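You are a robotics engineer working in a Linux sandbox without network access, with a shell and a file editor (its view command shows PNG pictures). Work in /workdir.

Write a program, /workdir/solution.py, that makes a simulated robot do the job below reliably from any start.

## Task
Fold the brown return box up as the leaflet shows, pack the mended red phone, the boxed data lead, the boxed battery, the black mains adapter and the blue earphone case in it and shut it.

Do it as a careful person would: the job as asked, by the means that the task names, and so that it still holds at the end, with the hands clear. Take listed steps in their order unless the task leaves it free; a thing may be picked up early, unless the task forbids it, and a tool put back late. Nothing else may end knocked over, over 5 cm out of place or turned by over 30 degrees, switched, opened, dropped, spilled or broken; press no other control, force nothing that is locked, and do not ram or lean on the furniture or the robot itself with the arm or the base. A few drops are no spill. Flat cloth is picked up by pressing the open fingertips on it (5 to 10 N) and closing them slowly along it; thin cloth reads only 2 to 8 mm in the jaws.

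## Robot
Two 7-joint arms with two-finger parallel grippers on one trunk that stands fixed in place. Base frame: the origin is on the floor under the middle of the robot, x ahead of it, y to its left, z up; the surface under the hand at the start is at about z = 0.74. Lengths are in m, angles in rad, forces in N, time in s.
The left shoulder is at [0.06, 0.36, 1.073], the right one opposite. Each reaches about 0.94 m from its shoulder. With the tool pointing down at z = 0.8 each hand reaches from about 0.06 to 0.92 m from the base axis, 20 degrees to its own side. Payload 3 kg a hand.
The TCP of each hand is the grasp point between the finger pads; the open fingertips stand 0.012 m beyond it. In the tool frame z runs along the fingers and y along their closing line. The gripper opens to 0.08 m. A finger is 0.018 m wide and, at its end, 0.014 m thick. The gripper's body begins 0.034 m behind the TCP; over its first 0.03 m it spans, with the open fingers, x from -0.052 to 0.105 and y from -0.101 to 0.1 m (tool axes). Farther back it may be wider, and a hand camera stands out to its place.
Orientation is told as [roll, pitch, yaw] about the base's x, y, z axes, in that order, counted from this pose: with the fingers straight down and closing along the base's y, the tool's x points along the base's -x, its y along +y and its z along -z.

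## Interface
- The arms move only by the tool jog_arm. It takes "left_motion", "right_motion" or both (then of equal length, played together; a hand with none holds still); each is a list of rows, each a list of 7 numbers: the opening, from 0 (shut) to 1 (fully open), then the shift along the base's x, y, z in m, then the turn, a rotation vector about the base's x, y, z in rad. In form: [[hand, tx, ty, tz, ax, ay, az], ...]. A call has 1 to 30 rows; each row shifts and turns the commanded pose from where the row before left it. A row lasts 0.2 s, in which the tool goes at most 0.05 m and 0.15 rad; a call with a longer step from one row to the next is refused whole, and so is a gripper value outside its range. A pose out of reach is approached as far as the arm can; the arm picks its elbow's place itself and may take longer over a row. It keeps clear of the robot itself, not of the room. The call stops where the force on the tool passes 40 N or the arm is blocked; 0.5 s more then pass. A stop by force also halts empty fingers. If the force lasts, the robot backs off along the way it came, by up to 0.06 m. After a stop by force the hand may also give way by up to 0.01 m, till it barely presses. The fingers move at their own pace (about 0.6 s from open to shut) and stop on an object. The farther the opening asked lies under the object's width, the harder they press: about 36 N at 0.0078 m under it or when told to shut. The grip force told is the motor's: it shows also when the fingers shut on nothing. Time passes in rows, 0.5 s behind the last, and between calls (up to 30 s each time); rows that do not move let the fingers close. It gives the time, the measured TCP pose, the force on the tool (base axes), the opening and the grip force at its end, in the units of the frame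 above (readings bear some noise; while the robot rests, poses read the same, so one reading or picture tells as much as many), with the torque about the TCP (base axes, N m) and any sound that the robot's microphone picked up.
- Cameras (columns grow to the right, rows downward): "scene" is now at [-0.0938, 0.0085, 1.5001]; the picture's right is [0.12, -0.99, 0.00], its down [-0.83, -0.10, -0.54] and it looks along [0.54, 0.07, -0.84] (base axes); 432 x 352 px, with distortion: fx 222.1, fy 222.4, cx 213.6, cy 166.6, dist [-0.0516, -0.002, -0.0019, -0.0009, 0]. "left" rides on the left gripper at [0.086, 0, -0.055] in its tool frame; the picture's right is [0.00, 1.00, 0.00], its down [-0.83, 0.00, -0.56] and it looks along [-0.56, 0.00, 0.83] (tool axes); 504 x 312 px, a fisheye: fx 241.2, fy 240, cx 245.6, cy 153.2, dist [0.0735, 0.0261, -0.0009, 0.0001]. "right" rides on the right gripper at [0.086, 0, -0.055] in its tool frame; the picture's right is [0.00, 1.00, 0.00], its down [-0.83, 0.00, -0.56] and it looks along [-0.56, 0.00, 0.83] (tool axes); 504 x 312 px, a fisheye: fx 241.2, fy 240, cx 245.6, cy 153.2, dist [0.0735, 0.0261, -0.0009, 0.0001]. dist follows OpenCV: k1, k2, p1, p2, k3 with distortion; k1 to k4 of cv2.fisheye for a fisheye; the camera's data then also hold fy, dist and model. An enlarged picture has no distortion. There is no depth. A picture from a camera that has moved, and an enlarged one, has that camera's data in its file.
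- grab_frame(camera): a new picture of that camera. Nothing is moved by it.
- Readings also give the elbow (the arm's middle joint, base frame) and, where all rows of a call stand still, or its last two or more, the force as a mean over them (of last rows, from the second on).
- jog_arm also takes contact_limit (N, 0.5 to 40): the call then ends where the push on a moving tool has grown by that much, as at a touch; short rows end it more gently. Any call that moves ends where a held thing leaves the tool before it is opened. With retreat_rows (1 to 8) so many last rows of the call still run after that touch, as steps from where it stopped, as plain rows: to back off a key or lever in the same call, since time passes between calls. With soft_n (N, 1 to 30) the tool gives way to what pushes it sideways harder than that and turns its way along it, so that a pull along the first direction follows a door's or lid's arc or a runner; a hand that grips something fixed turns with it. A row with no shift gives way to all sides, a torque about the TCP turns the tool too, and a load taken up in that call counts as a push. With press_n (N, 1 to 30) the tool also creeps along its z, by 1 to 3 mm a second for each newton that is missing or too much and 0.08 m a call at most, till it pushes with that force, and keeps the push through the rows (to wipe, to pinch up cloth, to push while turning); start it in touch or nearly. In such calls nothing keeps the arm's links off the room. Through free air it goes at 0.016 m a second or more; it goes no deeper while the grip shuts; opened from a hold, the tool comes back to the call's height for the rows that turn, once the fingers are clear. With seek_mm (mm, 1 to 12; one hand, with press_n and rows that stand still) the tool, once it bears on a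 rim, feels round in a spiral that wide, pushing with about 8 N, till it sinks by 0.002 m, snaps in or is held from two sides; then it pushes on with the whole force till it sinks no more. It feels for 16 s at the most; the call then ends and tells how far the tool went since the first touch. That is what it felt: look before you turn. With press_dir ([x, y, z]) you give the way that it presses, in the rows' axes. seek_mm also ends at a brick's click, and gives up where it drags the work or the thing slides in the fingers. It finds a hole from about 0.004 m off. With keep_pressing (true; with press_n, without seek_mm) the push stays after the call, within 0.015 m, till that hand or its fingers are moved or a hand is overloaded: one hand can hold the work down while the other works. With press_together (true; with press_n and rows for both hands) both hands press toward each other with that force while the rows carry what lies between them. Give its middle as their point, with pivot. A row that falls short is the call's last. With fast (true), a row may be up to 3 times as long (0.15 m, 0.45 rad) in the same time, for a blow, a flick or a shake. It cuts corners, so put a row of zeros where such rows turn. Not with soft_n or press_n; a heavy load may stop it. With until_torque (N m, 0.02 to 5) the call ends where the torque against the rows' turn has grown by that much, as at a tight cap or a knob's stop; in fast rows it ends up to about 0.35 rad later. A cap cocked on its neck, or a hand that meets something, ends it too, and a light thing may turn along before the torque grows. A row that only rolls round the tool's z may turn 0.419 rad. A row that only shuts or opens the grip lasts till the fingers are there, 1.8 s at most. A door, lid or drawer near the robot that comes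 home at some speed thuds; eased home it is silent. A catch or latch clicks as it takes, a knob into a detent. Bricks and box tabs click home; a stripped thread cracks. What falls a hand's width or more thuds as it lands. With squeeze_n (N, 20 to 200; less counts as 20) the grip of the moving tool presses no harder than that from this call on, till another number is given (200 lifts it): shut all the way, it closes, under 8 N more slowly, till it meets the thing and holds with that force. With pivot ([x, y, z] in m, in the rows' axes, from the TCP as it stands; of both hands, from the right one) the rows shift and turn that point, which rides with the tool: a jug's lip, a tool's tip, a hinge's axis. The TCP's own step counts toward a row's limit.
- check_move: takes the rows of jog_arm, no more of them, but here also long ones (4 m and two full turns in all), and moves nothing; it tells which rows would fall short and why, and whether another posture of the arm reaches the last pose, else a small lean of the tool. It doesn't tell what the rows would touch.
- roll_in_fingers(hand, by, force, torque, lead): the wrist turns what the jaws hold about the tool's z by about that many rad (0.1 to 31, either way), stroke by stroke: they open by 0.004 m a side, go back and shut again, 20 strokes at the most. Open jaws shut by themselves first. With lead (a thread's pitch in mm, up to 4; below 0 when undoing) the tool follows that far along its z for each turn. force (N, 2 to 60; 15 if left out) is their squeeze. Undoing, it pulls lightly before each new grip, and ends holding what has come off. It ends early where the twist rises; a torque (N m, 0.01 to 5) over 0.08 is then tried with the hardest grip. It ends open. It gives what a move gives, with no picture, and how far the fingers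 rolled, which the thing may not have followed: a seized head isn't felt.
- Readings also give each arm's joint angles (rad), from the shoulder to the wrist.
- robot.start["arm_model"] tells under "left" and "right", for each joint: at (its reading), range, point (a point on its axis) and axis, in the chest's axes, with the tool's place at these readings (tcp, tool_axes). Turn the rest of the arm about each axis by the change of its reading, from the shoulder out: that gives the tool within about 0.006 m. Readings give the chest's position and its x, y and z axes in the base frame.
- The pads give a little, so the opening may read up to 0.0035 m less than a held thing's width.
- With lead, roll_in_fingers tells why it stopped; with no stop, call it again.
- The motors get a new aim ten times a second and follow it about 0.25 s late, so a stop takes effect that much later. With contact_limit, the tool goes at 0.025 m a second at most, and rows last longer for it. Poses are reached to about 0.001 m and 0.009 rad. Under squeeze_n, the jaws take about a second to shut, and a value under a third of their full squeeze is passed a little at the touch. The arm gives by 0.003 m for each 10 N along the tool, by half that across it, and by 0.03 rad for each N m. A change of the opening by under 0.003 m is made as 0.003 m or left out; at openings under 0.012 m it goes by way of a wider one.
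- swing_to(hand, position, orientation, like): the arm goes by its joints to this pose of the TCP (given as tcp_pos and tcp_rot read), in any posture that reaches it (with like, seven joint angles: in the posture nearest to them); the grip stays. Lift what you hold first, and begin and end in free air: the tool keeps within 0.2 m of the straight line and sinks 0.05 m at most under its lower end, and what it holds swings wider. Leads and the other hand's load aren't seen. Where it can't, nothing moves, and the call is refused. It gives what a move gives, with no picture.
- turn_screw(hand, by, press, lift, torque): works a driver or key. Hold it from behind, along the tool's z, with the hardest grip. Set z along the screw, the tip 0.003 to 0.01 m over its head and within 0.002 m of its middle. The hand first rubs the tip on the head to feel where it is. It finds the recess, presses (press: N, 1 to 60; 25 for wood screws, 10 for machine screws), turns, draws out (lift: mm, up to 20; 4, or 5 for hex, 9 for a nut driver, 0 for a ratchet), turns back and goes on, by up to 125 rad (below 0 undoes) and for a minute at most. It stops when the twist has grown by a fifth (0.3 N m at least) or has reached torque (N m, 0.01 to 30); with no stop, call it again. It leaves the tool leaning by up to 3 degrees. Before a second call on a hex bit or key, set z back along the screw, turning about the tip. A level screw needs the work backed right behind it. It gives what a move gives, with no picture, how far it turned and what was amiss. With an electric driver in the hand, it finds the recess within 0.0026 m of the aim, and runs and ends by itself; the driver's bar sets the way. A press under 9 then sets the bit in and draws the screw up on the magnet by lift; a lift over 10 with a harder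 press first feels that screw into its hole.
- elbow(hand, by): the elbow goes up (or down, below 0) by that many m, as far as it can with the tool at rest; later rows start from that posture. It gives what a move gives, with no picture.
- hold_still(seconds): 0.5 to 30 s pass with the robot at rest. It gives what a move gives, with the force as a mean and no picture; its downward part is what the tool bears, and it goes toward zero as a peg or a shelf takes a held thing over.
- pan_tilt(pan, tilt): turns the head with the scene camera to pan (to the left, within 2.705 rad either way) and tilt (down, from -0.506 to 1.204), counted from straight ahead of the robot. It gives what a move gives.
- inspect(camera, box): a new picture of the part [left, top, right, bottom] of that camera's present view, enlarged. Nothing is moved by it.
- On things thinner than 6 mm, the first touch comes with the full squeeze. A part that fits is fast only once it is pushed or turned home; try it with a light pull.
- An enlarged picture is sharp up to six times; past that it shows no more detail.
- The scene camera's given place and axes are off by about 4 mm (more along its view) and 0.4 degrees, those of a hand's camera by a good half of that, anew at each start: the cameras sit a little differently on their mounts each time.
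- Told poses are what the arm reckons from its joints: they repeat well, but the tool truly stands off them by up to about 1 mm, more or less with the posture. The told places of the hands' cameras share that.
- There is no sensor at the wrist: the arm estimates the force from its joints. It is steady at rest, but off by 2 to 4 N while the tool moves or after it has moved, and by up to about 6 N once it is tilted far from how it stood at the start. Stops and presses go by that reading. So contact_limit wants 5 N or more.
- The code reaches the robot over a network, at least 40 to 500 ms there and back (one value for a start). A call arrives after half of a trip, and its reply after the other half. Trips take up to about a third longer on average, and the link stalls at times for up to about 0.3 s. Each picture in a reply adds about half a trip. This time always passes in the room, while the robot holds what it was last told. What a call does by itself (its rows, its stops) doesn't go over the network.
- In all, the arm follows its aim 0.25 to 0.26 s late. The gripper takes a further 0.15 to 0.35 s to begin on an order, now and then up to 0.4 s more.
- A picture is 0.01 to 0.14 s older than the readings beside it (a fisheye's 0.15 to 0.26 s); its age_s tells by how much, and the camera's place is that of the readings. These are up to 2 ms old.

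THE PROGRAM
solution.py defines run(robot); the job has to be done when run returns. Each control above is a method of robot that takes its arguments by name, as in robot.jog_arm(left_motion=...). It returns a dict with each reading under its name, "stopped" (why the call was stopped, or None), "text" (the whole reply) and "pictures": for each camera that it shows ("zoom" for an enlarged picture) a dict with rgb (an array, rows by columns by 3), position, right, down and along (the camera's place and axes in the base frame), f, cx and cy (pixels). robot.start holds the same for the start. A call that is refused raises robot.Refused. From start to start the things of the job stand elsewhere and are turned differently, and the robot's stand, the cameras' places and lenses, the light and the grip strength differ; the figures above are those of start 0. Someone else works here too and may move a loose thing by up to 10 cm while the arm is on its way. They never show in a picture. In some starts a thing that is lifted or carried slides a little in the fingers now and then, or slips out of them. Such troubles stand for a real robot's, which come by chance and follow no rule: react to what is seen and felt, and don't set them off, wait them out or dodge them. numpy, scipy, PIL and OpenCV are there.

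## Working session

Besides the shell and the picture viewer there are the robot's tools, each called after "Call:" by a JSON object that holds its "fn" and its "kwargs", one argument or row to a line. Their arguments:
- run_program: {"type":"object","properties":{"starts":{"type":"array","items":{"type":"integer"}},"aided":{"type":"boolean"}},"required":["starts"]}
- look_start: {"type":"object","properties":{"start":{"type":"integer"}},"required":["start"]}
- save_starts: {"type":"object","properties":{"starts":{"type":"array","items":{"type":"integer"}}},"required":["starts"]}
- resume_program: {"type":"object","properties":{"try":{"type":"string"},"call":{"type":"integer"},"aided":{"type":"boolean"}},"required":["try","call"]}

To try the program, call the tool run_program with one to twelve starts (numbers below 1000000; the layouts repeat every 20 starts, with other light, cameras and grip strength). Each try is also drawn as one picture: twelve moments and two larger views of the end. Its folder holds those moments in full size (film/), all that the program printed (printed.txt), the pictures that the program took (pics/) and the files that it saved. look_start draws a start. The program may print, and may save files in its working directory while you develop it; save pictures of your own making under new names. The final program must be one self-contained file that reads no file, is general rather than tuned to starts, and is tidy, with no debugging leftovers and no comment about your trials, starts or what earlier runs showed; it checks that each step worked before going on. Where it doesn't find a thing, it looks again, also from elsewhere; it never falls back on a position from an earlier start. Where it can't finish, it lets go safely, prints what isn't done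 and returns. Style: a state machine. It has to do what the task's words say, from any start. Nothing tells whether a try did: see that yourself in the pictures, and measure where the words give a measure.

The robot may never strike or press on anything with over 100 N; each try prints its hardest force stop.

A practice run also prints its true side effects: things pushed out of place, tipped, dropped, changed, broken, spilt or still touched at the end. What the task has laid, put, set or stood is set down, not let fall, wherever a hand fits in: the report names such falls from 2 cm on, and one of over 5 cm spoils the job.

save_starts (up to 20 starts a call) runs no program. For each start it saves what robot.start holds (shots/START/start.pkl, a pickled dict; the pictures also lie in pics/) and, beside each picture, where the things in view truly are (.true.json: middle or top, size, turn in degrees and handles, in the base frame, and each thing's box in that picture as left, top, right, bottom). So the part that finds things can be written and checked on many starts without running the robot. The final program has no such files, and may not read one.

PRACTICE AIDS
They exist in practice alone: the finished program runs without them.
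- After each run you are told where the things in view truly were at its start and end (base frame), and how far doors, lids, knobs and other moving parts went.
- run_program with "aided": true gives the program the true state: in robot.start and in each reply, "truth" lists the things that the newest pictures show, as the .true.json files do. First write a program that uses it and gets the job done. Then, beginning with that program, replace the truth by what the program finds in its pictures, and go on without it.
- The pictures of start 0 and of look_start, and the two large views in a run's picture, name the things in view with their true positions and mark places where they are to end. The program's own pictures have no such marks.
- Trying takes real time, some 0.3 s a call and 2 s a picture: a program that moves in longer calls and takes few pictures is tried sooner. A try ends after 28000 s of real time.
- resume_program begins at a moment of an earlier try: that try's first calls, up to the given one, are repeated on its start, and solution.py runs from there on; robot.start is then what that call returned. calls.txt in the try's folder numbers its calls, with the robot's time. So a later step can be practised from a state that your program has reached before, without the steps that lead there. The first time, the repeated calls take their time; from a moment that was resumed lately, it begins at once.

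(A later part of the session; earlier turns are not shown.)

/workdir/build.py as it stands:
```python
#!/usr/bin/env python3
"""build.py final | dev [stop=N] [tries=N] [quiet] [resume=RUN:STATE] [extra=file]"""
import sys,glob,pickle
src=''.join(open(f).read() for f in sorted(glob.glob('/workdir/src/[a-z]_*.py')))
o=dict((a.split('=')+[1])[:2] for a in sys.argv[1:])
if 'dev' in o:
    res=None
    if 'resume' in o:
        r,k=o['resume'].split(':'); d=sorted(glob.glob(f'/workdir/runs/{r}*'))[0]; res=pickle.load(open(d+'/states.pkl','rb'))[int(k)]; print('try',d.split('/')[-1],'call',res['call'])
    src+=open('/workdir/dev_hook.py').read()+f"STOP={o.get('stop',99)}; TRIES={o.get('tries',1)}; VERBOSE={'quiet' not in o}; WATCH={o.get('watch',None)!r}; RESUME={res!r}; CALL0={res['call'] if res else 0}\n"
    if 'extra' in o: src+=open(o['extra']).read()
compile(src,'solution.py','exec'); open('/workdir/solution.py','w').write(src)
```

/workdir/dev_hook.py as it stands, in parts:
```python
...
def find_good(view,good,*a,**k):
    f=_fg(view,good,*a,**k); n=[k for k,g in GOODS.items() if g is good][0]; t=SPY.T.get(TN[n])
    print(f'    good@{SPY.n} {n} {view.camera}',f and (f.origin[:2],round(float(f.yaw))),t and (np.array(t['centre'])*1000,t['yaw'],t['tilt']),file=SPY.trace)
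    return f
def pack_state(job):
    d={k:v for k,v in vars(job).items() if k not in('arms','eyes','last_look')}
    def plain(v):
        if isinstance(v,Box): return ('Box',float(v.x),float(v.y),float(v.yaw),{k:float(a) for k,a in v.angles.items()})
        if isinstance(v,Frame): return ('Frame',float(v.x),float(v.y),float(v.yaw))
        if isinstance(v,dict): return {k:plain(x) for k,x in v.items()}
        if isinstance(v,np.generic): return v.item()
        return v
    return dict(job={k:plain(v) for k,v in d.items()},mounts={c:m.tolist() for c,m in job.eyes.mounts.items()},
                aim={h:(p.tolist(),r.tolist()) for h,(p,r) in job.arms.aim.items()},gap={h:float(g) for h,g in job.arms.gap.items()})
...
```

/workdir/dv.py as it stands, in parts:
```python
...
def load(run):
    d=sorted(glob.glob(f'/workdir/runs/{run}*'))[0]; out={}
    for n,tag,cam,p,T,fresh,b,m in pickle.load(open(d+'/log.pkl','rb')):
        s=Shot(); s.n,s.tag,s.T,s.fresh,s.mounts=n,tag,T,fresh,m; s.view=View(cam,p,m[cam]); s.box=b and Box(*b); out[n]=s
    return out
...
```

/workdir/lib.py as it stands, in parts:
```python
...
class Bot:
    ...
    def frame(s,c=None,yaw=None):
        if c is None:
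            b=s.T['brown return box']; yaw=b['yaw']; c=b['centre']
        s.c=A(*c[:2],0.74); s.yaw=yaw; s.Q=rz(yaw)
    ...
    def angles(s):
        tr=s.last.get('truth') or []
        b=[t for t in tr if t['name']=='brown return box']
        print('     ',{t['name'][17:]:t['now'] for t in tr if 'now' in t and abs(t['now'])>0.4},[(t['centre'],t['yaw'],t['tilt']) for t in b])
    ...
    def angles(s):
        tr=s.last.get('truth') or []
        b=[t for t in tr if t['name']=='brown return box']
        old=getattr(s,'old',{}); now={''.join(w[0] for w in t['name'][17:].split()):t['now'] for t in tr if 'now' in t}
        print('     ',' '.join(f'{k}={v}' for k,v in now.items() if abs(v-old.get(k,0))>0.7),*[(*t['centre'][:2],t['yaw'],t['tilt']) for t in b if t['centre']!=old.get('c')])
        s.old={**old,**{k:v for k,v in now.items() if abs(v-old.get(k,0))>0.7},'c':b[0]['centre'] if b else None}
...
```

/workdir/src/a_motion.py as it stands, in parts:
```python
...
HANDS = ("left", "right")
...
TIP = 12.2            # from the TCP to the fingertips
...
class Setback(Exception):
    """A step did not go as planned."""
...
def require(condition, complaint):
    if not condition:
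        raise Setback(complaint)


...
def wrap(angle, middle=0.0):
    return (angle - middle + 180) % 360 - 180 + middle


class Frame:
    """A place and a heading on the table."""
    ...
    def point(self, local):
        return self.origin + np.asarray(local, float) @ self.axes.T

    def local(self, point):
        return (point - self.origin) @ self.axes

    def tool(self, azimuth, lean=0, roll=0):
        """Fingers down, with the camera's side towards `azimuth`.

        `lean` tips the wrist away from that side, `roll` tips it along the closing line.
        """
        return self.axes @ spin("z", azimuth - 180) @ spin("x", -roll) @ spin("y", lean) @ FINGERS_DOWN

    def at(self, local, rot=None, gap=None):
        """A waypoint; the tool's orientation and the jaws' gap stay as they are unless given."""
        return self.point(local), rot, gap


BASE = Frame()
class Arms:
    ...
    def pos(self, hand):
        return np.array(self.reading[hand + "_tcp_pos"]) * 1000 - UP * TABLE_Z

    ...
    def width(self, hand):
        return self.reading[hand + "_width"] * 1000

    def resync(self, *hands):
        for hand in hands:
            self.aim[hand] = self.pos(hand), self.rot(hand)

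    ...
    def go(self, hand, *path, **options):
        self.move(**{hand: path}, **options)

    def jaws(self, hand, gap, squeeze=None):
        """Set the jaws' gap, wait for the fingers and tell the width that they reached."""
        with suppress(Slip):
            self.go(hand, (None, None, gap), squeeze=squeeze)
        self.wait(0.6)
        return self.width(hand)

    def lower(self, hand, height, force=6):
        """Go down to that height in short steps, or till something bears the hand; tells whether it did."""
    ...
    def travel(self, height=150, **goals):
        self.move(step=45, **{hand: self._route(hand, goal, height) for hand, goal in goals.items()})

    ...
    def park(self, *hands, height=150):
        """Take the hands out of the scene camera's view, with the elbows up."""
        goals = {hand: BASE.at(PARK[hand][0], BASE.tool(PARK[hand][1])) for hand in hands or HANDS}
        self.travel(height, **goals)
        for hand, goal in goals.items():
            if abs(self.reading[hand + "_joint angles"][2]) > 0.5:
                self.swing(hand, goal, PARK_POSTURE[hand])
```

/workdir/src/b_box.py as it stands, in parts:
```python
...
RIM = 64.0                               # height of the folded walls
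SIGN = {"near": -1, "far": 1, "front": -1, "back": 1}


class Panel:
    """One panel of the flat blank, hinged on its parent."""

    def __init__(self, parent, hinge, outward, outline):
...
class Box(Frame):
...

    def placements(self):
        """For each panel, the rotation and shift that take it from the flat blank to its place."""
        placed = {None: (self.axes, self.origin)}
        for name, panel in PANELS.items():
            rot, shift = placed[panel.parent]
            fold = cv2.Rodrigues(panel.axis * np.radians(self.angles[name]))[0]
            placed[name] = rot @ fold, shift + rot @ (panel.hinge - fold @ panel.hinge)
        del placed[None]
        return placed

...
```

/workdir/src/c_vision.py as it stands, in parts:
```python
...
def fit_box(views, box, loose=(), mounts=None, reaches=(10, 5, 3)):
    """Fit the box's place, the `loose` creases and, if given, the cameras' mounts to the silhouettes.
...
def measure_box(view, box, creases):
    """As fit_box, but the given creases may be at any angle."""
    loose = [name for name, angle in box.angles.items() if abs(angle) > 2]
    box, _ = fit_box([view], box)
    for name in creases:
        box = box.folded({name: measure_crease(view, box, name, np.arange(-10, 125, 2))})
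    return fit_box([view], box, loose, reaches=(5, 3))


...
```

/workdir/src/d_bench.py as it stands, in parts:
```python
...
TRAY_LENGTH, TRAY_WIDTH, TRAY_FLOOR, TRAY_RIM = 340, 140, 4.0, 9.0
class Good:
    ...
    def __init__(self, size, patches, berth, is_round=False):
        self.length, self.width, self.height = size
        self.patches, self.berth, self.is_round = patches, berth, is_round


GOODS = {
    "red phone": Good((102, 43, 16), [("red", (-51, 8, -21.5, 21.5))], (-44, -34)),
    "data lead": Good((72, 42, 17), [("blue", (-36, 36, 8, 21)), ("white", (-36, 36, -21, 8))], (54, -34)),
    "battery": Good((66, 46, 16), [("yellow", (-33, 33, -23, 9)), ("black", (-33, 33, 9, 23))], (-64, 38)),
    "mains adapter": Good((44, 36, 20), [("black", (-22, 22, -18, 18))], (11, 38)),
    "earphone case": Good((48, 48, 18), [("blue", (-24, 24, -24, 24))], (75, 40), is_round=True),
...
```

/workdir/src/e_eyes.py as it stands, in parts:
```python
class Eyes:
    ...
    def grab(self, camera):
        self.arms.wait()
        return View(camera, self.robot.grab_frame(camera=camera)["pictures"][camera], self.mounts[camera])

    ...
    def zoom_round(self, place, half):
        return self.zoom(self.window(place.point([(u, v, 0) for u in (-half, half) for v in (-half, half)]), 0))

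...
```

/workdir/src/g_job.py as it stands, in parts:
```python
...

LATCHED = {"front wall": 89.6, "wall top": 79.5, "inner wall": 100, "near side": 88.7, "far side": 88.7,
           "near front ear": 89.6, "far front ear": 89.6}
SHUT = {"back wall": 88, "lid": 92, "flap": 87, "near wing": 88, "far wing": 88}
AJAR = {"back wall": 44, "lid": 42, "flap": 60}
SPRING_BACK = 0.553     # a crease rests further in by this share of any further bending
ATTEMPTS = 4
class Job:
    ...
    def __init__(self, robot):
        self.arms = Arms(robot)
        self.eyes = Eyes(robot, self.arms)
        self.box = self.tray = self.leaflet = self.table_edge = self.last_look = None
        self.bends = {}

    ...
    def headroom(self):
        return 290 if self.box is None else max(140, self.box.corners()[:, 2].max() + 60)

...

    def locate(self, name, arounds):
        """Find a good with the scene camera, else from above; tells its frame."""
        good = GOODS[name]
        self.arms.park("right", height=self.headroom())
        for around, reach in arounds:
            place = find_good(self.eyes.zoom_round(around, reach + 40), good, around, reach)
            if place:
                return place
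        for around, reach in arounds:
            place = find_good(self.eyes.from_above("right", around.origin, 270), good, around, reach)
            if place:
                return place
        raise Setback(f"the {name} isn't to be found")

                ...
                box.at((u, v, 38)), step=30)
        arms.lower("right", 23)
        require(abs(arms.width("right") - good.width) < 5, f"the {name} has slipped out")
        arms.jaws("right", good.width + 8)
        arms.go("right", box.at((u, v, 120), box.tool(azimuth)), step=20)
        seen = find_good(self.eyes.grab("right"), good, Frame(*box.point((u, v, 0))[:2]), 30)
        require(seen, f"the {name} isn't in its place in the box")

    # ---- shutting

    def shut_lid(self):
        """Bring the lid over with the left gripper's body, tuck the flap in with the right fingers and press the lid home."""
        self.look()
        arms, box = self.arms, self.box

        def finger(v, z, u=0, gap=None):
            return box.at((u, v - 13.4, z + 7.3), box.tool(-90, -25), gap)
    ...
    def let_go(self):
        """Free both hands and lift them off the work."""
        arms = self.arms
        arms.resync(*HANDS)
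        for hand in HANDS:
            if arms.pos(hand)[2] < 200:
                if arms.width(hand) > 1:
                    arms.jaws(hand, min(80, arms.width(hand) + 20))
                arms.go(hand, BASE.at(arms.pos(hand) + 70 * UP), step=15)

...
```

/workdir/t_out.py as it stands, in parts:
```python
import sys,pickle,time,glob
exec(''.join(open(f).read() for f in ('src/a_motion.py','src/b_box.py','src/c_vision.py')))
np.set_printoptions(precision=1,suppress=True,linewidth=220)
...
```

View /workdir/v/a.png

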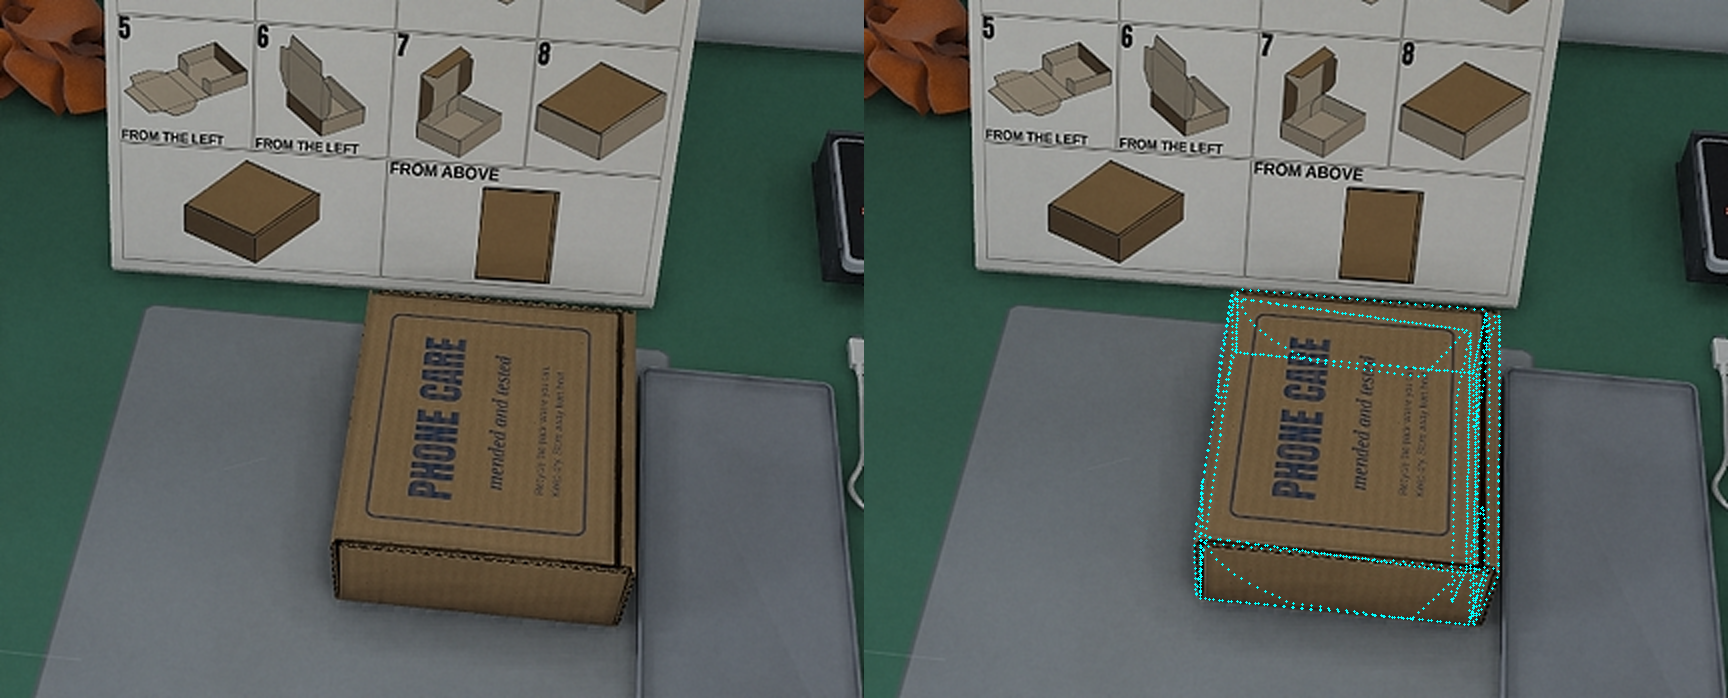

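```bash
cd /workdir; python3 - <<'E'
p='src/g_job.py'; s=open(p).read()
old=s[s.index("    def locate(self"):s.index("    # ---- shutting")]
new='''    def locate(self, name):
        """Find a good on the tray, else in the box or round about; tells its frame."""
        eyes, good, box, tray = self.eyes, GOODS[name], self.box, self.tray
        self.arms.park("right", height=self.headroom())
        searches = [(False, tray, 170), (True, box, 120), (False, tray, 270), (True, tray, 200), (False, box, 250)]
        for from_above, around, reach in searches:
            view = eyes.from_above("right", around.origin, 270) if from_above else eyes.zoom_round(around, reach + 40)
            place = find_good(view, good, around, reach)
            if place:
                return place
            self.arms.park("right", height=self.headroom())
        raise Setback(f"the {name} isn't to be found")

    def is_packed(self, good, place):
        """Whether the good lies in the box and leaves room for the wings and the flap."""
        u, v, _ = self.box.local(place.point(good.outline())).T
        return np.abs(u).max() < 106 and -79 < v.min() and v.max() < 90

    def grip_on(self, good, place):
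        """The frame in which the jaws take a good across its width."""
        return Frame(place.x, place.y, self.tray.yaw - 90 if good.is_round else 270 + wrap(2 * (place.yaw - 270)) / 2)

    def pick(self, name, place):
        """Take a good as deep as the tray allows; where a finger lands on the rim, the good is first drawn inwards."""
        arms, good = self.arms, GOODS[name]
        for _ in range(3):
            grip = self.grip_on(good, place)
            arms.travel(130, right=grip.at((0, 0, 110), grip.tool(0), good.width + 16))
            place = find_good(self.eyes.grab("right"), good, grip, 110)
            require(place, f"the {name} isn't under the hand")
            if np.linalg.norm(place.origin - grip.origin) < 15:
                break
        grip, top = self.grip_on(good, place), TRAY_FLOOR + good.height
        arms.go("right", grip.at((0, 0, top + TIP + 4), grip.tool(0)), step=25)
        for _ in range(4):
            blocked = arms.lower("right", TRAY_FLOOR + TIP - 0.5)
            height = arms.pos("right")[2]
            require(top + TIP - height > 7, f"a finger has landed beside the {name}")
            arms.go("right", grip.at((0, 0, height + blocked)))
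            require(abs(arms.jaws("right", 0, squeeze=20) - good.width) < 5, f"the {name} isn't in the jaws")
            self.load = good
            if height < TRAY_RIM + TIP - 2.5:
                break
            grip = Frame(*grip.point((0, 12 * np.sign(grip.local(self.tray.origin)[1]), 0))[:2], grip.yaw)
            arms.go("right", grip.at((0, 0, height + 1)), step=4)
            arms.jaws("right", good.width + 9)
        require(arms.width("right") < good.width + 5, f"the {name} can't be taken deep enough")
        arms.go("right", grip.at((0, 0, height + 10)), step=5)

    def put_down(self, height):
        """Lower what the right hand holds to that height, or till it rests on something, and let go of it."""
        self.arms.lower("right", height)
        self.arms.jaws("right", self.load.width + 8)
        self.load = None

    def pack(self, name):
        arms, box, good = self.arms, self.box, GOODS[name]
        place = self.locate(name)
        if self.is_packed(good, place):
            return
        self.pick(name, place)
        u, v = good.berth
        azimuth = 0 if u < 0 else 180
        arms.go("right", BASE.at((*arms.aim["right"][0][:2], 95)),
                box.at((u, v, 95), box.tool(azimuth, 0, 9 * np.sign(u * -v))), box.at((u, v, 38)), step=30)
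        self.put_down(22)
        arms.go("right", box.at((u, v, 120), box.tool(azimuth)), step=20)
        place = find_good(self.eyes.grab("right"), good, Frame(*box.point((u, v, 0))[:2]), 40)
        require(place and self.is_packed(good, place), f"the {name} isn't in its place in the box")

'''
s=s.replace(old,new)
s=s.replace("self.table_edge = self.last_look = None","self.table_edge = self.last_look = self.load = None")
s=s.replace('''        arms.resync(*HANDS)
        for hand in HANDS:
''','''        arms.resync(*HANDS)
        if self.load and abs(arms.width("right") - self.load.width) < 5:
            self.put_down(TIP + 2)
        self.load = None
        for hand in HANDS:
''')
s=s.replace('''LATCHED = {"front wall": 89.6, "wall top": 79.5, "inner wall": 100, "near side": 88.7, "far side": 88.7,
           "near front ear": 89.6, "far front ear": 89.6}
SHUT = {"back wall": 88, "lid": 92, "flap": 87, "near wing": 88, "far wing": 88}
AJAR = {"back wall": 44, "lid": 42, "flap": 60}
''','')
open(p,'w').write(s)
p='src/b_box.py'; s=open(p).read()
s=s.replace('''SIGN = {"near": -1, "far": 1, "front": -1, "back": 1}
''','''SIGN = {"near": -1, "far": 1, "front": -1, "back": 1}
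LATCHED = {"front wall": 89.6, "wall top": 79.5, "inner wall": 100, "near side": 88.7, "far side": 88.7,
           "near front ear": 89.6, "far front ear": 89.6}
SHUT = {"back wall": 88, "lid": 92, "flap": 87, "near wing": 88, "far wing": 88}
AJAR = {"back wall": 44, "lid": 42, "flap": 60}
''')
s=s.replace('''    def placements(self):''','''    def is_latched(self):
        return LATCHED.items() <= self.angles.items()

    def loose_creases(self):
        return [name for name, angle in self.angles.items() if abs(angle) > 2 and not (self.is_latched() and name in LATCHED)]

    def placements(self):''')
open(p,'w').write(s)
p='src/c_vision.py'; s=open(p).read()
s=s.replace('''    loose = [name for name, angle in box.angles.items() if abs(angle) > 2]
    box, _ = fit_box([view], box)''','''    box, _ = fit_box([view], box)''').replace("return fit_box([view], box, loose, reaches=(5, 3))","return fit_box([view], box, box.loose_creases(), reaches=(5, 3))")
open(p,'w').write(s)
p='src/d_bench.py'; s=open(p).read()
s=s.replace('''        self.patches, self.berth, self.is_round = patches, berth, is_round
''','''        self.patches, self.berth, self.is_round = patches, berth, is_round

    def outline(self):
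        return [(u * self.length / 2, v * self.width / 2, 0) for u in (-1, 1) for v in (-1, 1)]
''')
open(p,'w').write(s)
p='dev_hook.py'; s=open(p).read()
s=s.replace("if k not in('arms','eyes','last_look')","if k not in('arms','eyes','last_look','load')")
open(p,'w').write(s)
E
./build.py dev tries=2 quiet
```

```text
(no output)
```

Call:
{"fn": "run_program", "kwargs": {
  "starts": [7,9,12,18],
  "aided": true
}}

```text
start 7: the program ran to its end; ended at 97 s after 57 calls; force stops 1, the hardest at 40 N; side effects: return box is still touched; picture: runs/068_start7/film.png
truly, at the start (base frame, m): brown return box middle [0.582, 0.201, 0.741], turned 33.0 degrees; mended red phone middle [0.476, -0.143, 0.752], turned -90.0 degrees; brown return box inside top [0.581, 0.203, 0.743], turned 33.0 degrees; boxed data lead middle [0.551, -0.125, 0.752], turned -90.0 degrees; boxed battery middle [0.625, -0.163, 0.752], turned -90.0 degrees; black mains adapter middle [0.696, -0.119, 0.754], turned -90.0 degrees; blue earphone case middle [0.746, -0.181, 0.753], turned -90.0 degrees; brown return box right side middle [0.702, 0.278, 0.741], turned to -0.0 degrees (shut 90.0, open 0.0); brown return box front wall middle [0.649, 0.098, 0.741], turned to -0.0 degrees (shut 90.0, open 0.0); brown return box right front ear middle [0.765, 0.179, 0.741], turned to -0.0 degrees (shut 90.0, open 0.0); brown return box wall top middle [0.667, 0.07, 0.741], turned to -0.0 degrees (shut 90.0, open 0.0); brown return box back wall middle [0.516, 0.304, 0.741], turned to -0.0 degrees (shut 90.0, open 0.0); brown return box right back ear middle [0.638, 0.377, 0.741], turned to 0.0 degrees (shut 90.0, open 0.0); brown return box inner wall middle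 [0.685, 0.042, 0.741], turned to -0.0 degrees (shut 90.0, open 0.0); brown return box left side middle [0.463, 0.124, 0.741], turned to 0.0 degrees (shut 90.0, open 0.0); brown return box left front ear middle [0.527, 0.025, 0.741], turned to -0.0 degrees (shut 90.0, open 0.0)
truly, at the end (base frame, m): brown return box middle [0.584, 0.202, 0.741], turned 33.0 degrees; mended red phone middle [0.476, -0.143, 0.752], turned -90.0 degrees; brown return box inside top [0.583, 0.203, 0.743], turned 33.0 degrees; boxed data lead middle [0.551, -0.125, 0.752], turned -90.0 degrees; boxed battery middle [0.625, -0.163, 0.752], turned -90.0 degrees; black mains adapter middle [0.696, -0.119, 0.754], turned -90.0 degrees; blue earphone case middle [0.746, -0.181, 0.753], turned -90.0 degrees; brown return box back wall middle [0.517, 0.304, 0.742], turned to 0.0 degrees (shut 90.0, open 0.0); brown return box left front ear middle [0.545, 0.036, 0.77], turned to -7.0 degrees (shut 90.0, open 0.0); brown return box left side middle [0.484, 0.137, 0.771], turned to 75.3 degrees (shut 90.0, open 0.0); brown return box right back ear middle [0.639, 0.378, 0.742], turned to 0.0 degrees (shut 90.0, open 0.0); brown return box right side middle [0.703, 0.28, 0.742], turned to 0.0 degrees (shut 90.0, open 0.0); brown return box left back ear middle [0.417, 0.233, 0.77], turned to -7.0 degrees (shut 90.0, open 0.0); brown return box lid middle [0.453, 0.402, 0.742], turned to -0.0 degrees (shut 90.0, open 0.0); brown return box right lid wing middle [0.561, 0.477, 0.742], turned to 0.0 degrees (shut 90.0, open 0.0); brown return box front wall middle [0.651, 0.099, 0.742], turned to 0.0 degrees (shut 90.0, open 0.0)
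truly, parts that move: brown return box right side turns from 90 (shut) to 0 (open) degrees: -0 at the start, -0 to -0 on the way, 0 at the end; brown return box front wall turns from 90 (shut) to 0 (open) degrees: -0 at the start, -0 to -0 on the way, 0 at the end; brown return box right front ear turns from 90 (shut) to 0 (open) degrees: -0 at the start, -0 to -0 on the way, -0 at the end; brown return box wall top turns from 90 (shut) to 0 (open) degrees: -0 at the start, -0 to -0 on the way, -0 at the end; brown return box back wall turns from 90 (shut) to 0 (open) degrees: -0 at the start, -0 to -0 on the way, 0 at the end; brown return box right back ear turns from 90 (shut) to 0 (open) degrees: 0 at the start, 0 to 0 on the way, 0 at the end; brown return box inner wall turns from 90 (shut) to 0 (open) degrees: -0 at the start, -0 to -0 on the way, 0 at the end; brown return box left side turns from 90 (shut) to 0 (open) degrees: 0 at the start, 0 to 144.7 on the way, 75.3 at the end
!! 1 raise the near side @47: the near side doesn't stand
!! 1 raise the near side @56: stopped in row 8 (right hand): the force on the tool passed its limit at 40 N (the readings are from after the stop); the commanded pose is now the me
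   q [-0.145, 0.6, 0.22, 2.124, 0.304, 0.653, 0.335] [0.264, 0.653, 0.454, 2.142, -0.251, 0.396, -1.286]
   {'lfe': -7.0, 'ls': 75.3, 'lbe': -7.0}
end state 1/18 calls 57 clock 96.3 real 88

start 9: the program ran to its end; ended at 114 s after 62 calls; force stops 0; side effects: none; picture: runs/068_start9/film.png
truly, at the start (base frame, m): brown return box middle [0.426, 0.219, 0.741], turned -9.0 degrees; mended red phone middle [0.326, -0.093, 0.752], turned -90.0 degrees; brown return box inside top [0.427, 0.22, 0.743], turned -9.0 degrees; boxed data lead middle [0.401, -0.075, 0.752], turned -90.0 degrees; boxed battery middle [0.475, -0.113, 0.752], turned -90.0 degrees; black mains adapter middle [0.546, -0.069, 0.754], turned -90.0 degrees; blue earphone case middle [0.596, -0.131, 0.753], turned -90.0 degrees; box leaflet middle [0.774, 0.215, 0.873], turned -86.0 degrees; white charging lead middle [0.567, -0.21, 0.742]; black charging lead middle [0.567, -0.334, 0.742]; wide plug middle [0.667, -0.236, 0.744], turned -90.0 degrees; brown return box right back ear middle [0.586, 0.311, 0.741], turned to 0.0 degrees (shut 90.0, open 0.0); round pin plug middle [0.67, -0.308, 0.744], turned -90.0 degrees; brown return box right side middle [0.567, 0.195, 0.741], turned to 0.0 degrees (shut 90.0, open 0.0); small flat plug middle [0.666, -0.184, 0.744], turned -90.0 degrees; wide plug middle [0.667, -0.36, 0.744], turned -90.0 degrees
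truly, at the end (base frame, m): brown return box middle [0.428, 0.219, 0.742], turned -9.0 degrees; mended red phone middle [0.326, -0.093, 0.752], turned -90.0 degrees; brown return box inside top [0.428, 0.22, 0.743], turned -9.0 degrees; boxed data lead middle [0.401, -0.075, 0.752], turned -90.0 degrees; boxed battery middle [0.475, -0.113, 0.752], turned -90.0 degrees; black mains adapter middle [0.546, -0.069, 0.754], turned -90.0 degrees; blue earphone case middle [0.596, -0.131, 0.753], turned -90.0 degrees; brown return box lid flap middle [0.484, 0.566, 0.741], turned to -0.0 degrees (shut 90.0, open 0.0); brown return box lid middle [0.466, 0.455, 0.742], turned to -0.0 degrees (shut 90.0, open 0.0); brown return box left lid wing middle [0.338, 0.48, 0.742], turned to 0.0 degrees (shut 90.0, open 0.0); white charging lead middle [0.567, -0.458, 0.742]; black charging lead middle [0.567, -0.334, 0.742]; brown return box left back ear middle [0.316, 0.35, 0.771], turned to -37.3 degrees (shut 90.0, open 0.0); brown return box right lid wing middle [0.596, 0.438, 0.742], turned to 0.0 degrees (shut 90.0, open 0.0); small flat plug middle [0.666, -0.432, 0.744], turned -90.0 degrees; brown return box back wall middle [0.447, 0.339, 0.742], turned to 0.0 degrees (shut 90.0, open 0.0)
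truly, parts that move: brown return box right back ear turns from 90 (shut) to 0 (open) degrees: 0 at the start, 0 to 0 on the way, 0 at the end; brown return box right side turns from 90 (shut) to 0 (open) degrees: 0 at the start, 0 to 0 on the way, 0 at the end; brown return box lid flap turns from 90 (shut) to 0 (open) degrees: 0 at the start, 0 to 0 on the way, -0 at the end; brown return box lid turns from 90 (shut) to 0 (open) degrees: 0 at the start, 0 to 0 on the way, -0 at the end; brown return box left lid wing turns from 90 (shut) to 0 (open) degrees: 0 at the start, 0 to 0 on the way, 0 at the end; brown return box right lid wing turns from 90 (shut) to 0 (open) degrees: 0 at the start, 0 to 0 on the way, 0 at the end; brown return box back wall turns from 90 (shut) to 0 (open) degrees: -0 at the start, -0 to -0 on the way, 0 at the end; brown return box left back ear turns from 90 (shut) to 0 (open) degrees: 0 at the start, -78 to 0 on the way, -37.3 at the end
!! 1 raise the near side @46: the near side doesn't stand
!! 1 raise the near side @61: the near side doesn't stand
   q [-0.147, -0.354, -0.356, 2.594, -0.161, 0.888, -1.162] [-0.187, -0.372, -0.016, 2.628, -0.005, 0.89, -0.984]
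   {'lbe': -37.3}
end state 1/18 calls 62 clock 113.2 real 105

start 12: the program ran to its end; ended at 142 s after 71 calls; force stops 2, the hardest at 94 N; side effects: none; picture: runs/068_start12/film.png
truly, at the start (base frame, m): brown return box middle [0.453, 0.174, 0.741], turned -17.0 degrees; mended red phone middle [0.369, -0.143, 0.752], turned -90.0 degrees; brown return box inside top [0.454, 0.176, 0.743], turned -17.0 degrees; boxed data lead middle [0.444, -0.125, 0.752], turned -90.0 degrees; boxed battery middle [0.518, -0.164, 0.752], turned -90.0 degrees; black mains adapter middle [0.589, -0.12, 0.754], turned -90.0 degrees; blue earphone case middle [0.639, -0.182, 0.753], turned -90.0 degrees; brown return box back wall middle [0.489, 0.291, 0.741], turned to -0.0 degrees (shut 90.0, open 0.0); grey goods tray middle [0.501, -0.144, 0.744], turned -90.0 degrees; brown return box right side middle [0.59, 0.133, 0.741], turned to 0.0 degrees (shut 90.0, open 0.0); brown return box right back ear middle [0.624, 0.246, 0.741], turned to 0.0 degrees (shut 90.0, open 0.0); white charging lead middle [0.617, -0.26, 0.742]; brown return box front wall middle [0.418, 0.057, 0.741], turned to -0.0 degrees (shut 90.0, open 0.0); brown return box left side middle [0.317, 0.216, 0.741], turned to 0.0 degrees (shut 90.0, open 0.0); brown return box left back ear middle [0.352, 0.328, 0.741], turned to 0.0 degrees (shut 90.0, open 0.0); brown return box right front ear middle [0.555, 0.021, 0.741], turned to -0.0 degrees (shut 90.0, open 0.0)
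truly, at the end (base frame, m): brown return box middle [0.513, 0.166, 0.742], turned 0.0 degrees; mended red phone middle [0.369, -0.143, 0.752], turned -90.0 degrees; brown return box inside top [0.513, 0.168, 0.743], turned 0.0 degrees; boxed data lead middle [0.444, -0.125, 0.752], turned -90.0 degrees; boxed battery middle [0.518, -0.164, 0.752], turned -90.0 degrees; black mains adapter middle [0.589, -0.12, 0.754], turned -90.0 degrees; blue earphone case middle [0.639, -0.182, 0.753], turned -90.0 degrees; brown return box left front ear middle [0.392, 0.048, 0.77], turned to -5.9 degrees (shut 90.0, open 0.0); brown return box right side middle [0.655, 0.166, 0.742], turned to 0.0 degrees (shut 90.0, open 0.0); brown return box front wall middle [0.514, 0.044, 0.742], turned to 0.0 degrees (shut 90.0, open 0.0); brown return box left side middle [0.394, 0.166, 0.771], turned to 75.7 degrees (shut 90.0, open 0.0); brown return box wall top middle [0.514, 0.01, 0.742], turned to 0.0 degrees (shut 90.0, open 0.0); brown return box right back ear middle [0.655, 0.284, 0.742], turned to 0.2 degrees (shut 90.0, open 0.0); box leaflet middle [0.838, 0.072, 0.873], turned -81.0 degrees; brown return box inner wall middle [0.514, -0.024, 0.742], turned to 0.0 degrees (shut 90.0, open 0.0); brown return box right front ear middle [0.656, 0.049, 0.742], turned to 0.0 degrees (shut 90.0, open 0.0)
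truly, parts that move: brown return box back wall turns from 90 (shut) to 0 (open) degrees: -0 at the start, -0.1 to 0.1 on the way, -0 at the end; brown return box right side turns from 90 (shut) to 0 (open) degrees: 0 at the start, 0 to 0 on the way, 0 at the end; brown return box right back ear turns from 90 (shut) to 0 (open) degrees: 0 at the start, 0 to 0.2 on the way, 0.2 at the end; brown return box front wall turns from 90 (shut) to 0 (open) degrees: -0 at the start, -0 to -0 on the way, 0 at the end; brown return box left side turns from 90 (shut) to 0 (open) degrees: 0 at the start, 0 to 143.7 on the way, 75.7 at the end; brown return box left back ear turns from 90 (shut) to 0 (open) degrees: 0 at the start, -18.4 to 0 on the way, -5.9 at the end; brown return box right front ear turns from 90 (shut) to 0 (open) degrees: -0 at the start, -0 to -0 on the way, 0 at the end; brown return box left lid wing turns from 90 (shut) to 0 (open) degrees: 0 at the start, 0 to 0 on the way, 0 at the end
!! 2 raise the far side @63: stopped in row 22 (left hand): the force on the tool passed its limit at 88 N (the readings are from after the stop); the commanded pose is now the me
!! 2 raise the far side @70: stopped in row 22 (left hand): the force on the tool passed its limit at 94 N (the readings are from after the stop); the commanded pose is now the me
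   q [-0.094, 0.688, 0.408, 1.71, -0.353, 0.82, -1.096] [0.461, 0.497, 0.391, 2.0, -0.283, 0.705, -2.119]
   {'lfe': -5.9, 'ls': 75.7}
end state 2/18 calls 71 clock 141.4 real 131

start 18: the program ran to its end; ended at 94 s after 57 calls; force stops 1, the hardest at 40 N; side effects: return box is still touched; picture: runs/068_start18/film.png
truly, at the start (base frame, m): brown return box middle [0.627, 0.213, 0.741], turned 7.0 degrees; mended red phone middle [0.476, -0.093, 0.752], turned -90.0 degrees; brown return box inside top [0.626, 0.214, 0.743], turned 7.0 degrees; boxed data lead middle [0.551, -0.075, 0.752], turned -90.0 degrees; boxed battery middle [0.625, -0.113, 0.752], turned -90.0 degrees; black mains adapter middle [0.696, -0.069, 0.754], turned -90.0 degrees; blue earphone case middle [0.746, -0.131, 0.753], turned -90.0 degrees; brown return box left back ear middle [0.472, 0.314, 0.741], turned to 0.0 degrees (shut 90.0, open 0.0); brown return box back wall middle [0.613, 0.334, 0.741], turned to -0.0 degrees (shut 90.0, open 0.0); brown return box left side middle [0.485, 0.197, 0.741], turned to 0.0 degrees (shut 90.0, open 0.0); brown return box left lid wing middle [0.469, 0.439, 0.741], turned to 0.0 degrees (shut 90.0, open 0.0); brown return box lid middle [0.599, 0.451, 0.741], turned to 0.0 degrees (shut 90.0, open 0.0); grey goods tray middle [0.608, -0.093, 0.744], turned -90.0 degrees; white charging lead middle [0.717, -0.21, 0.742]; brown return box right back ear middle [0.754, 0.346, 0.741], turned to 0.0 degrees (shut 90.0, open 0.0); brown return box left front ear middle [0.499, 0.08, 0.741], turned to -0.0 degrees (shut 90.0, open 0.0)
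truly, at the end (base frame, m): brown return box middle [0.627, 0.213, 0.741], turned 7.0 degrees; mended red phone middle [0.476, -0.093, 0.752], turned -90.0 degrees; brown return box inside top [0.627, 0.215, 0.743], turned 7.0 degrees; boxed data lead middle [0.551, -0.075, 0.752], turned -90.0 degrees; boxed battery middle [0.625, -0.113, 0.752], turned -90.0 degrees; black mains adapter middle [0.696, -0.069, 0.754], turned -90.0 degrees; blue earphone case middle [0.746, -0.131, 0.753], turned -90.0 degrees; brown return box back wall middle [0.613, 0.334, 0.741], turned to 0.0 degrees (shut 90.0, open 0.0); brown return box left front ear middle [0.519, 0.082, 0.77], turned to -7.4 degrees (shut 90.0, open 0.0); brown return box left side middle [0.509, 0.199, 0.771], turned to 75.0 degrees (shut 90.0, open 0.0); brown return box right back ear middle [0.755, 0.346, 0.742], turned to 0.3 degrees (shut 90.0, open 0.0); brown return box right side middle [0.768, 0.229, 0.742], turned to 0.0 degrees (shut 90.0, open 0.0); brown return box lid middle [0.599, 0.451, 0.741], turned to -0.0 degrees (shut 90.0, open 0.0); brown return box left back ear middle [0.491, 0.315, 0.77], turned to -7.4 degrees (shut 90.0, open 0.0); brown return box right lid wing middle [0.729, 0.47, 0.742], turned to 0.0 degrees (shut 90.0, open 0.0); brown return box front wall middle [0.641, 0.091, 0.742], turned to 0.0 degrees (shut 90.0, open 0.0)
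truly, parts that move: brown return box left back ear turns from 90 (shut) to 0 (open) degrees: 0 at the start, -21.3 to 0 on the way, -7.4 at the end; brown return box back wall turns from 90 (shut) to 0 (open) degrees: -0 at the start, -0 to 0.1 on the way, 0 at the end; brown return box left side turns from 90 (shut) to 0 (open) degrees: 0 at the start, 0 to 144.9 on the way, 75 at the end; brown return box left lid wing turns from 90 (shut) to 0 (open) degrees: 0 at the start, 0 to 0 on the way, 0 at the end; brown return box lid turns from 90 (shut) to 0 (open) degrees: 0 at the start, 0 to 0 on the way, -0 at the end; brown return box right back ear turns from 90 (shut) to 0 (open) degrees: 0 at the start, 0 to 0.3 on the way, 0.3 at the end; brown return box left front ear turns from 90 (shut) to 0 (open) degrees: -0 at the start, -21.4 to -0 on the way, -7.4 at the end; brown return box lid flap turns from 90 (shut) to 0 (open) degrees: 0 at the start, 0 to 0 on the way, -0 at the end
!! 1 raise the near side @47: the near side doesn't stand
!! 1 raise the near side @56: stopped in row 7 (right hand): the force on the tool passed its limit at 40 N (the readings are from after the stop); the commanded pose is now the me
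   q [-0.105, 0.812, 0.194, 1.686, 0.047, 0.969, 0.113] [0.344, 0.764, 0.499, 1.986, -0.515, 0.405, -0.51]
   {'lfe': -7.4, 'ls': 75.0, 'lbe': -7.4}
end state 1/18 calls 57 clock 94.4 real 87
```

```bash
cd /workdir; for s in 7 18; do echo == $s; grep -A60 "^1 raise" runs/068_start$s/trace.txt | grep -v "hold t" | cut -c1-140 | tail -n +18 | head -26; done; echo == 9; grep -A60 "^1 raise" runs/068_start9/trace.txt | cut -c1-140 | tail -n +17 | head -16; echo == 12; grep -A22 "^2 raise" runs/068_start12/trace.txt | cut -c1-170
```

```text
== 7
39 raise the near jog_ t=67.3 r[-181.8 -20.8 30.7] F[-7.2 -1.7 -2.5] w0.0
40 raise the near jog_ t=68.4 r[-177.6 -20.9 40.1] F[-7.4 -1.9 -2. ] w0.0
41 raise the near jog_ t=69.6 r[-166.4 -21.1 56.1] F[-7.4 -2.8 1.2] w0.0
42 raise the near jog_ t=70.8 r[-189.5 -20.7 57.3] F[ 0.5 -0.5 -0.5] w0.0
43 raise the near jog_ t=75.4 r[-85.2 -70.3 44.9] F[-6.8 -0.5 9.8] w0.0
44 raise the near jog_ t=76.4 r[-82.5 -70.3 41.6] F[-9.2 -1.1 10.9] w0.0
45 raise the near jog_ t=79.0 r[-142.9 -70.3 114. ] F[ 0.3 -0.4 -1. ] w0.0
46 raise the near jog_ t=82.8 l[ 57.5 390.8 270.3] F[ 0.8 -1. -0.3] w0.0 r[-459.9 -467.1 271. ] F[ 0.5 -0.9 -0.3] w0.0
    fit 584.9 201.5 33.2 q=0.90
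    fit 584.2 201.1 33.1 q=0.92
  look@47 (584,201,33.1) err -0.3 -0.9 -0.1 q=0.92
!! 1 raise the near side @47: the near side doesn't stand
48 raise the near jog_ t=84.6 l[ 59. 390.5 270.3] F[ 0. -0.7 0.4] w0.0 r[-462.3 -463.9 270.2] F[ 0.3 -2.2 -0.1] w0.0
    fit 584.1 201.1 33.1 q=0.91
    fit 584.2 201.1 33.1 q=0.91
  look@49 (584,201,33.1) err -0.4 -0.8 -0.1 q=0.91
50 raise the near jog_ t=88.4 l[ 40.8 74.4 100.2] F[ 0.3 -1.7 -0.1] w0.0 r[-192.2 -69.2 100.5] F[ 0.4 -1.4 -0.6] w0.0
52 raise the near jog_ t=90.4 l[40.1 74. 25.4] F[ 0.5 -0.3 -0.3] w0.0
53 raise the near jog_ t=92.5 l[40.1 73.6 17.8] F[-1.9 1.3 7.3] w0.0
54 raise the near jog_ t=93.5 l[40.1 73.6 17.4] F[-3.5 2.3 17.3] w0.0
55 raise the near jog_ t=94.3 l[40.1 73.6 17.3] F[-3.5 -0.4 21.7] w0.0
56 raise the near jog_ t=96.3 r[-191.2 -69. 28.9] F[-0.4 -0.7 0.1] w9.9 stopped in row 8 (right hand): the force on the tool passed its limi
!! 1 raise the near side @56: stopped in row 8 (right hand): the force on the tool passed its limit at 40 N (the readings are from after the
== 18
39 raise the near jog_ t=66.0 r[-182.4 -20.6 30.6] F[-5.3 -2. -2.6] w0.0
40 raise the near jog_ t=67.0 r[-178.1 -20.5 40.8] F[-6.1 -2.1 -2.5] w0.0
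41 raise the near jog_ t=68.1 r[-167.4 -20.5 56.6] F[-6. -2.4 -0.3] w0.0
42 raise the near jog_ t=69.1 r[-189.9 -20.9 57.7] F[ 0.8 -0.4 -2.3] w0.0
43 raise the near jog_ t=73.7 r[-85.1 -69.6 45.4] F[-4.9 0.9 10.1] w0.0
44 raise the near jog_ t=74.6 r[-82.8 -69.8 42.2] F[-5.8 0.1 10.5] w0.0
45 raise the near jog_ t=77.0 r[-142.8 -70.3 113.1] F[-1. 0. -0.9] w0.0
46 raise the near jog_ t=81.2 l[-167.5 369.6 270.9] F[ 0.8 1.5 -0.3] w0.0 r[-252.8 -629. 271.6] F[ 1.7 2.6 -1. ] w0.0
    fit 628.3 213.1 6.8 q=0.97
    fit 628.3 213.1 6.8 q=0.98
  look@47 (628,213,6.8) err 1.3 -0.1 0.1 q=0.98 ls=53/75
!! 1 raise the near side @47: the near side doesn't stand
48 raise the near jog_ t=82.8 l[-164.6 369.3 269.7] F[ 0.1 -0.2 1.9] w0.0 r[-254.4 -626.3 269.3] F[ 2. 2.1 -0.7] w0.0
    fit 628.0 213.1 6.8 q=0.97
    fit 628.0 213.1 6.8 q=0.99
  look@49 (628,213,6.8) err 1.0 -0.0 0.1 q=0.99
50 raise the near jog_ t=86.9 l[42.3 74.5 99.6] F[ 0.8 -0.7 -1.7] w0.0 r[-191.6 -69.7 99.8] F[ 1.5 1.1 -2.4] w0.0
52 raise the near jog_ t=88.7 l[42.2 74.9 23.7] F[ 1.7 0.1 -0.7] w0.0
53 raise the near jog_ t=90.7 l[42. 75.2 17.8] F[-4.8 -1.2 8.8] w0.0
54 raise the near jog_ t=91.7 l[41.9 75.2 17.4] F[-6.5 -0.5 17.3] w0.0
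55 raise the near jog_ t=92.4 l[41.9 75.2 17.3] F[-3.5 0.5 20.4] w0.0
56 raise the near jog_ t=94.4 r[-190.5 -70.2 28.9] F[ 0.2 1.8 -1.8] w10.0 stopped in row 7 (right hand): the force on the tool passed its li
!! 1 raise the near side @56: stopped in row 7 (right hand): the force on the tool passed its limit at 40 N (the readings are from after the
== 9
38 raise the near jog_ t=67.5 r[-182. -19.9 28.6] F[-8.4 0.9 -3.5] w0.0
39 raise the near jog_ t=68.5 r[-178.6 -20. 37.5] F[-11.2 -0.1 -0.9] w0.0
40 raise the near jog_ t=69.8 r[-162. -19.8 51.5] F[-0.7 1.2 0.7] w0.0
41 raise the near jog_ t=70.8 r[-187.7 -20. 52.3] F[-0.8 1.1 0.7] w0.0
42 raise the near jog_ t=75.5 r[-86. -69.1 45.9] F[-3. -0.2 12.1] w0.0
43 raise the near jog_ t=76.5 r[-83.3 -68.9 42.1] F[-5.3 -0.7 15. ] w0.0
44 raise the near jog_ t=79.0 r[-142.7 -69.9 114.2] F[-0.5 1. -0.8] w0.0
45 raise the near jog_ t=83.9 l[-64. 336.5 270.9] F[-0.3 -0.4 2.4] w0.0 r[ 129.6 -645.2 270.7] F[-1.2 1.8 0.7] w0.0
    fit 427.7 217.7 -9.2 q=0.94
    fit 427.6 217.8 -9.2 q=0.97
  look@46 (428,218,-9.2) err 0.8 -1.1 -0.0 q=0.97
!! 1 raise the near side @46: the near side doesn't stand
47 raise the near jog_ t=86.0 l[-62. 335.5 269.9] F[-0.7 -0.1 3.2] w0.0 r[ 127.6 -645.4 270.4] F[-1.2 0.9 0.9] w0.0
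    fit 427.7 217.8 -9.2 q=0.97
    fit 427.6 217.8 -9.2 q=0.98
  look@48 (428,218,-9.2) err 0.8 -1.1 -0.0 q=0.98
== 12
2 raise the far side @50
51 raise the far jog_ t=97.7 r[-114.6 -0.2 122. ] F[0.4 0.8 0.2] w64.3
53 raise the far jog_ t=99.3 r[-114.3 0.1 52.9] F[-0.4 0.9 1.3] w64.3
54 raise the far jog_ t=103.3 r[-113.8 -0.5 52.8] F[-0.2 0.7 0.7] w2.9
55 raise the far hold t=104.7 l[-142.4 361.1 271.7] F[ 1.4 0.2 -0.2] w0.0 r[-113.7 -0.5 52.8] F[-0.1 0.7 0.6] w2.9
56 raise the far jog_ t=108.2 r[-113.4 0.1 52.7] F[0.6 2. 1.1] w2.9
57 raise the far jog_ t=109.9 r[-113.4 0.1 52.6] F[0.5 1.8 1.1] w63.6
58 raise the far hold t=111.2 l[-95.9 395.6 271.7] F[ 0.8 -0.1 -0.6] w0.0 r[-113.5 0.1 52.6] F[0.5 1.8 1. ] w63.6
59 raise the far jog_ t=115.4 l[-95.7 395.8 271.6] F[ 0.5 -0.2 -0.6] w0.0 r[ -67.1 -604.3 272.3] F[0. 0. 0.5] w63.6
60 raise the far swin t=117.2 l[-95.8 395.9 271.6] F[ 0.2 0.4 -0.2] w0.0 r[ -64.9 -604.5 270.1] F[0.5 1.2 0. ] w63.6
61 raise the far jog_ t=118.2 r[ -65. -604.5 270.1] F[0.5 1.1 0. ] w63.6
    fit 513.2 165.9 0.2 q=0.99
    fit 513.1 165.9 0.2 q=1.00
  look@62 (513,166,0.2) err 0.1 -0.1 0.1 q=1.00
63 raise the far jog_ t=124.0 l[194.5 16.8 114.3] F[ 0.9 1. -0.5] w10.1 r[-50.3 -75.6 114.4] F[-1.2 0.7 0.5] w0.0 stopped in row 22 (left hand): the force on the tool pas
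!! 2 raise the far side @63: stopped in row 22 (left hand): the force on the tool passed its limit at 88 N (the readings are from after the stop); the commanded pose is n
64 raise the far jog_ t=125.6 l[195.4 17.1 114.4] F[ 0.7 0.7 -0.5] w30.0
65 raise the far hold t=127.0 l[195.4 17.1 114.4] F[ 0.8 0.6 -0.5] w30.0 r[-50. -76.1 114.7] F[-1.4 0.7 0.6] w0.0
66 raise the far jog_ t=128.7 l[195.8 17.2 184.2] F[ 0.7 0.2 -1.2] w30.0
67 raise the far jog_ t=130.5 r[-49.2 -76.7 183.9] F[-0.9 -0.3 0.8] w0.0
68 raise the far jog_ t=135.6 l[-91.5 394.9 270.1] F[ 1.6 0.4 -0.8] w30.0 r[ -66.1 -606.4 270.5] F[-0.5 0.7 0.7] w0.0
    fit 513.0 165.9 0.2 q=1.00
    fit 513.0 165.9 0.2 q=1.00
```

```bash
cd /workdir; python3 - <<'E'
import pickle
for s in (7,9,12,18):
    S=pickle.load(open(f'runs/068_start{s}/states.pkl','rb')); j=S[1]['job']; print(s,j['box'][1:4],j['tray'],j['leaflet'],j['table_edge'])
E
./py <<'E'
ims=[]
for st in (7,18,9,12):
    S=load(f'068_start{st}')
    ks=[n for n,s in S.items() if s.view.camera=='scene' and s.tag.startswith('raise')]
    print(st,ks)
    for n in ([k for k in ks if k>=46][0],ks[-1]): ims.append(S[n].view.picture['rgb'])
im=np.vstack([np.hstack(ims[:4]),np.hstack(ims[4:])]); cv2.imwrite('v/a.png',im[...,::-1])
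E
```

```text
7 (582.8662622738855, 200.6256289588121, 32.79140703072572) ('Frame', 614.8519590688364, -145.1702792174182, 0.0) 885.5139541235317 402.85195906883644
9 (426.51922906716464, 217.918088307325, -9.446992235392148) ('Frame', 457.40902016641934, -94.19022886271199, 0.0) 794.6590201664194 250.65902016641934
12 (452.79249282378595, 174.35890900654186, -16.82861470398671) ('Frame', 502.9235890789504, -145.44578992287134, 0.0) 811.7235890789505 300.7235890789504
18 (627.043286261246, 212.9928341674981, 6.5996196558176425) ('Frame', 610.019049314185, -92.90635542940457, 2.0) 950.0190493141849 403.01904931418505
7 [23, 47, 49, 51, 57]
18 [23, 47, 49, 51, 57]
9 [23, 46, 48, 50, 61, 62]
12 [25, 50, 52, 62, 69, 71]
```

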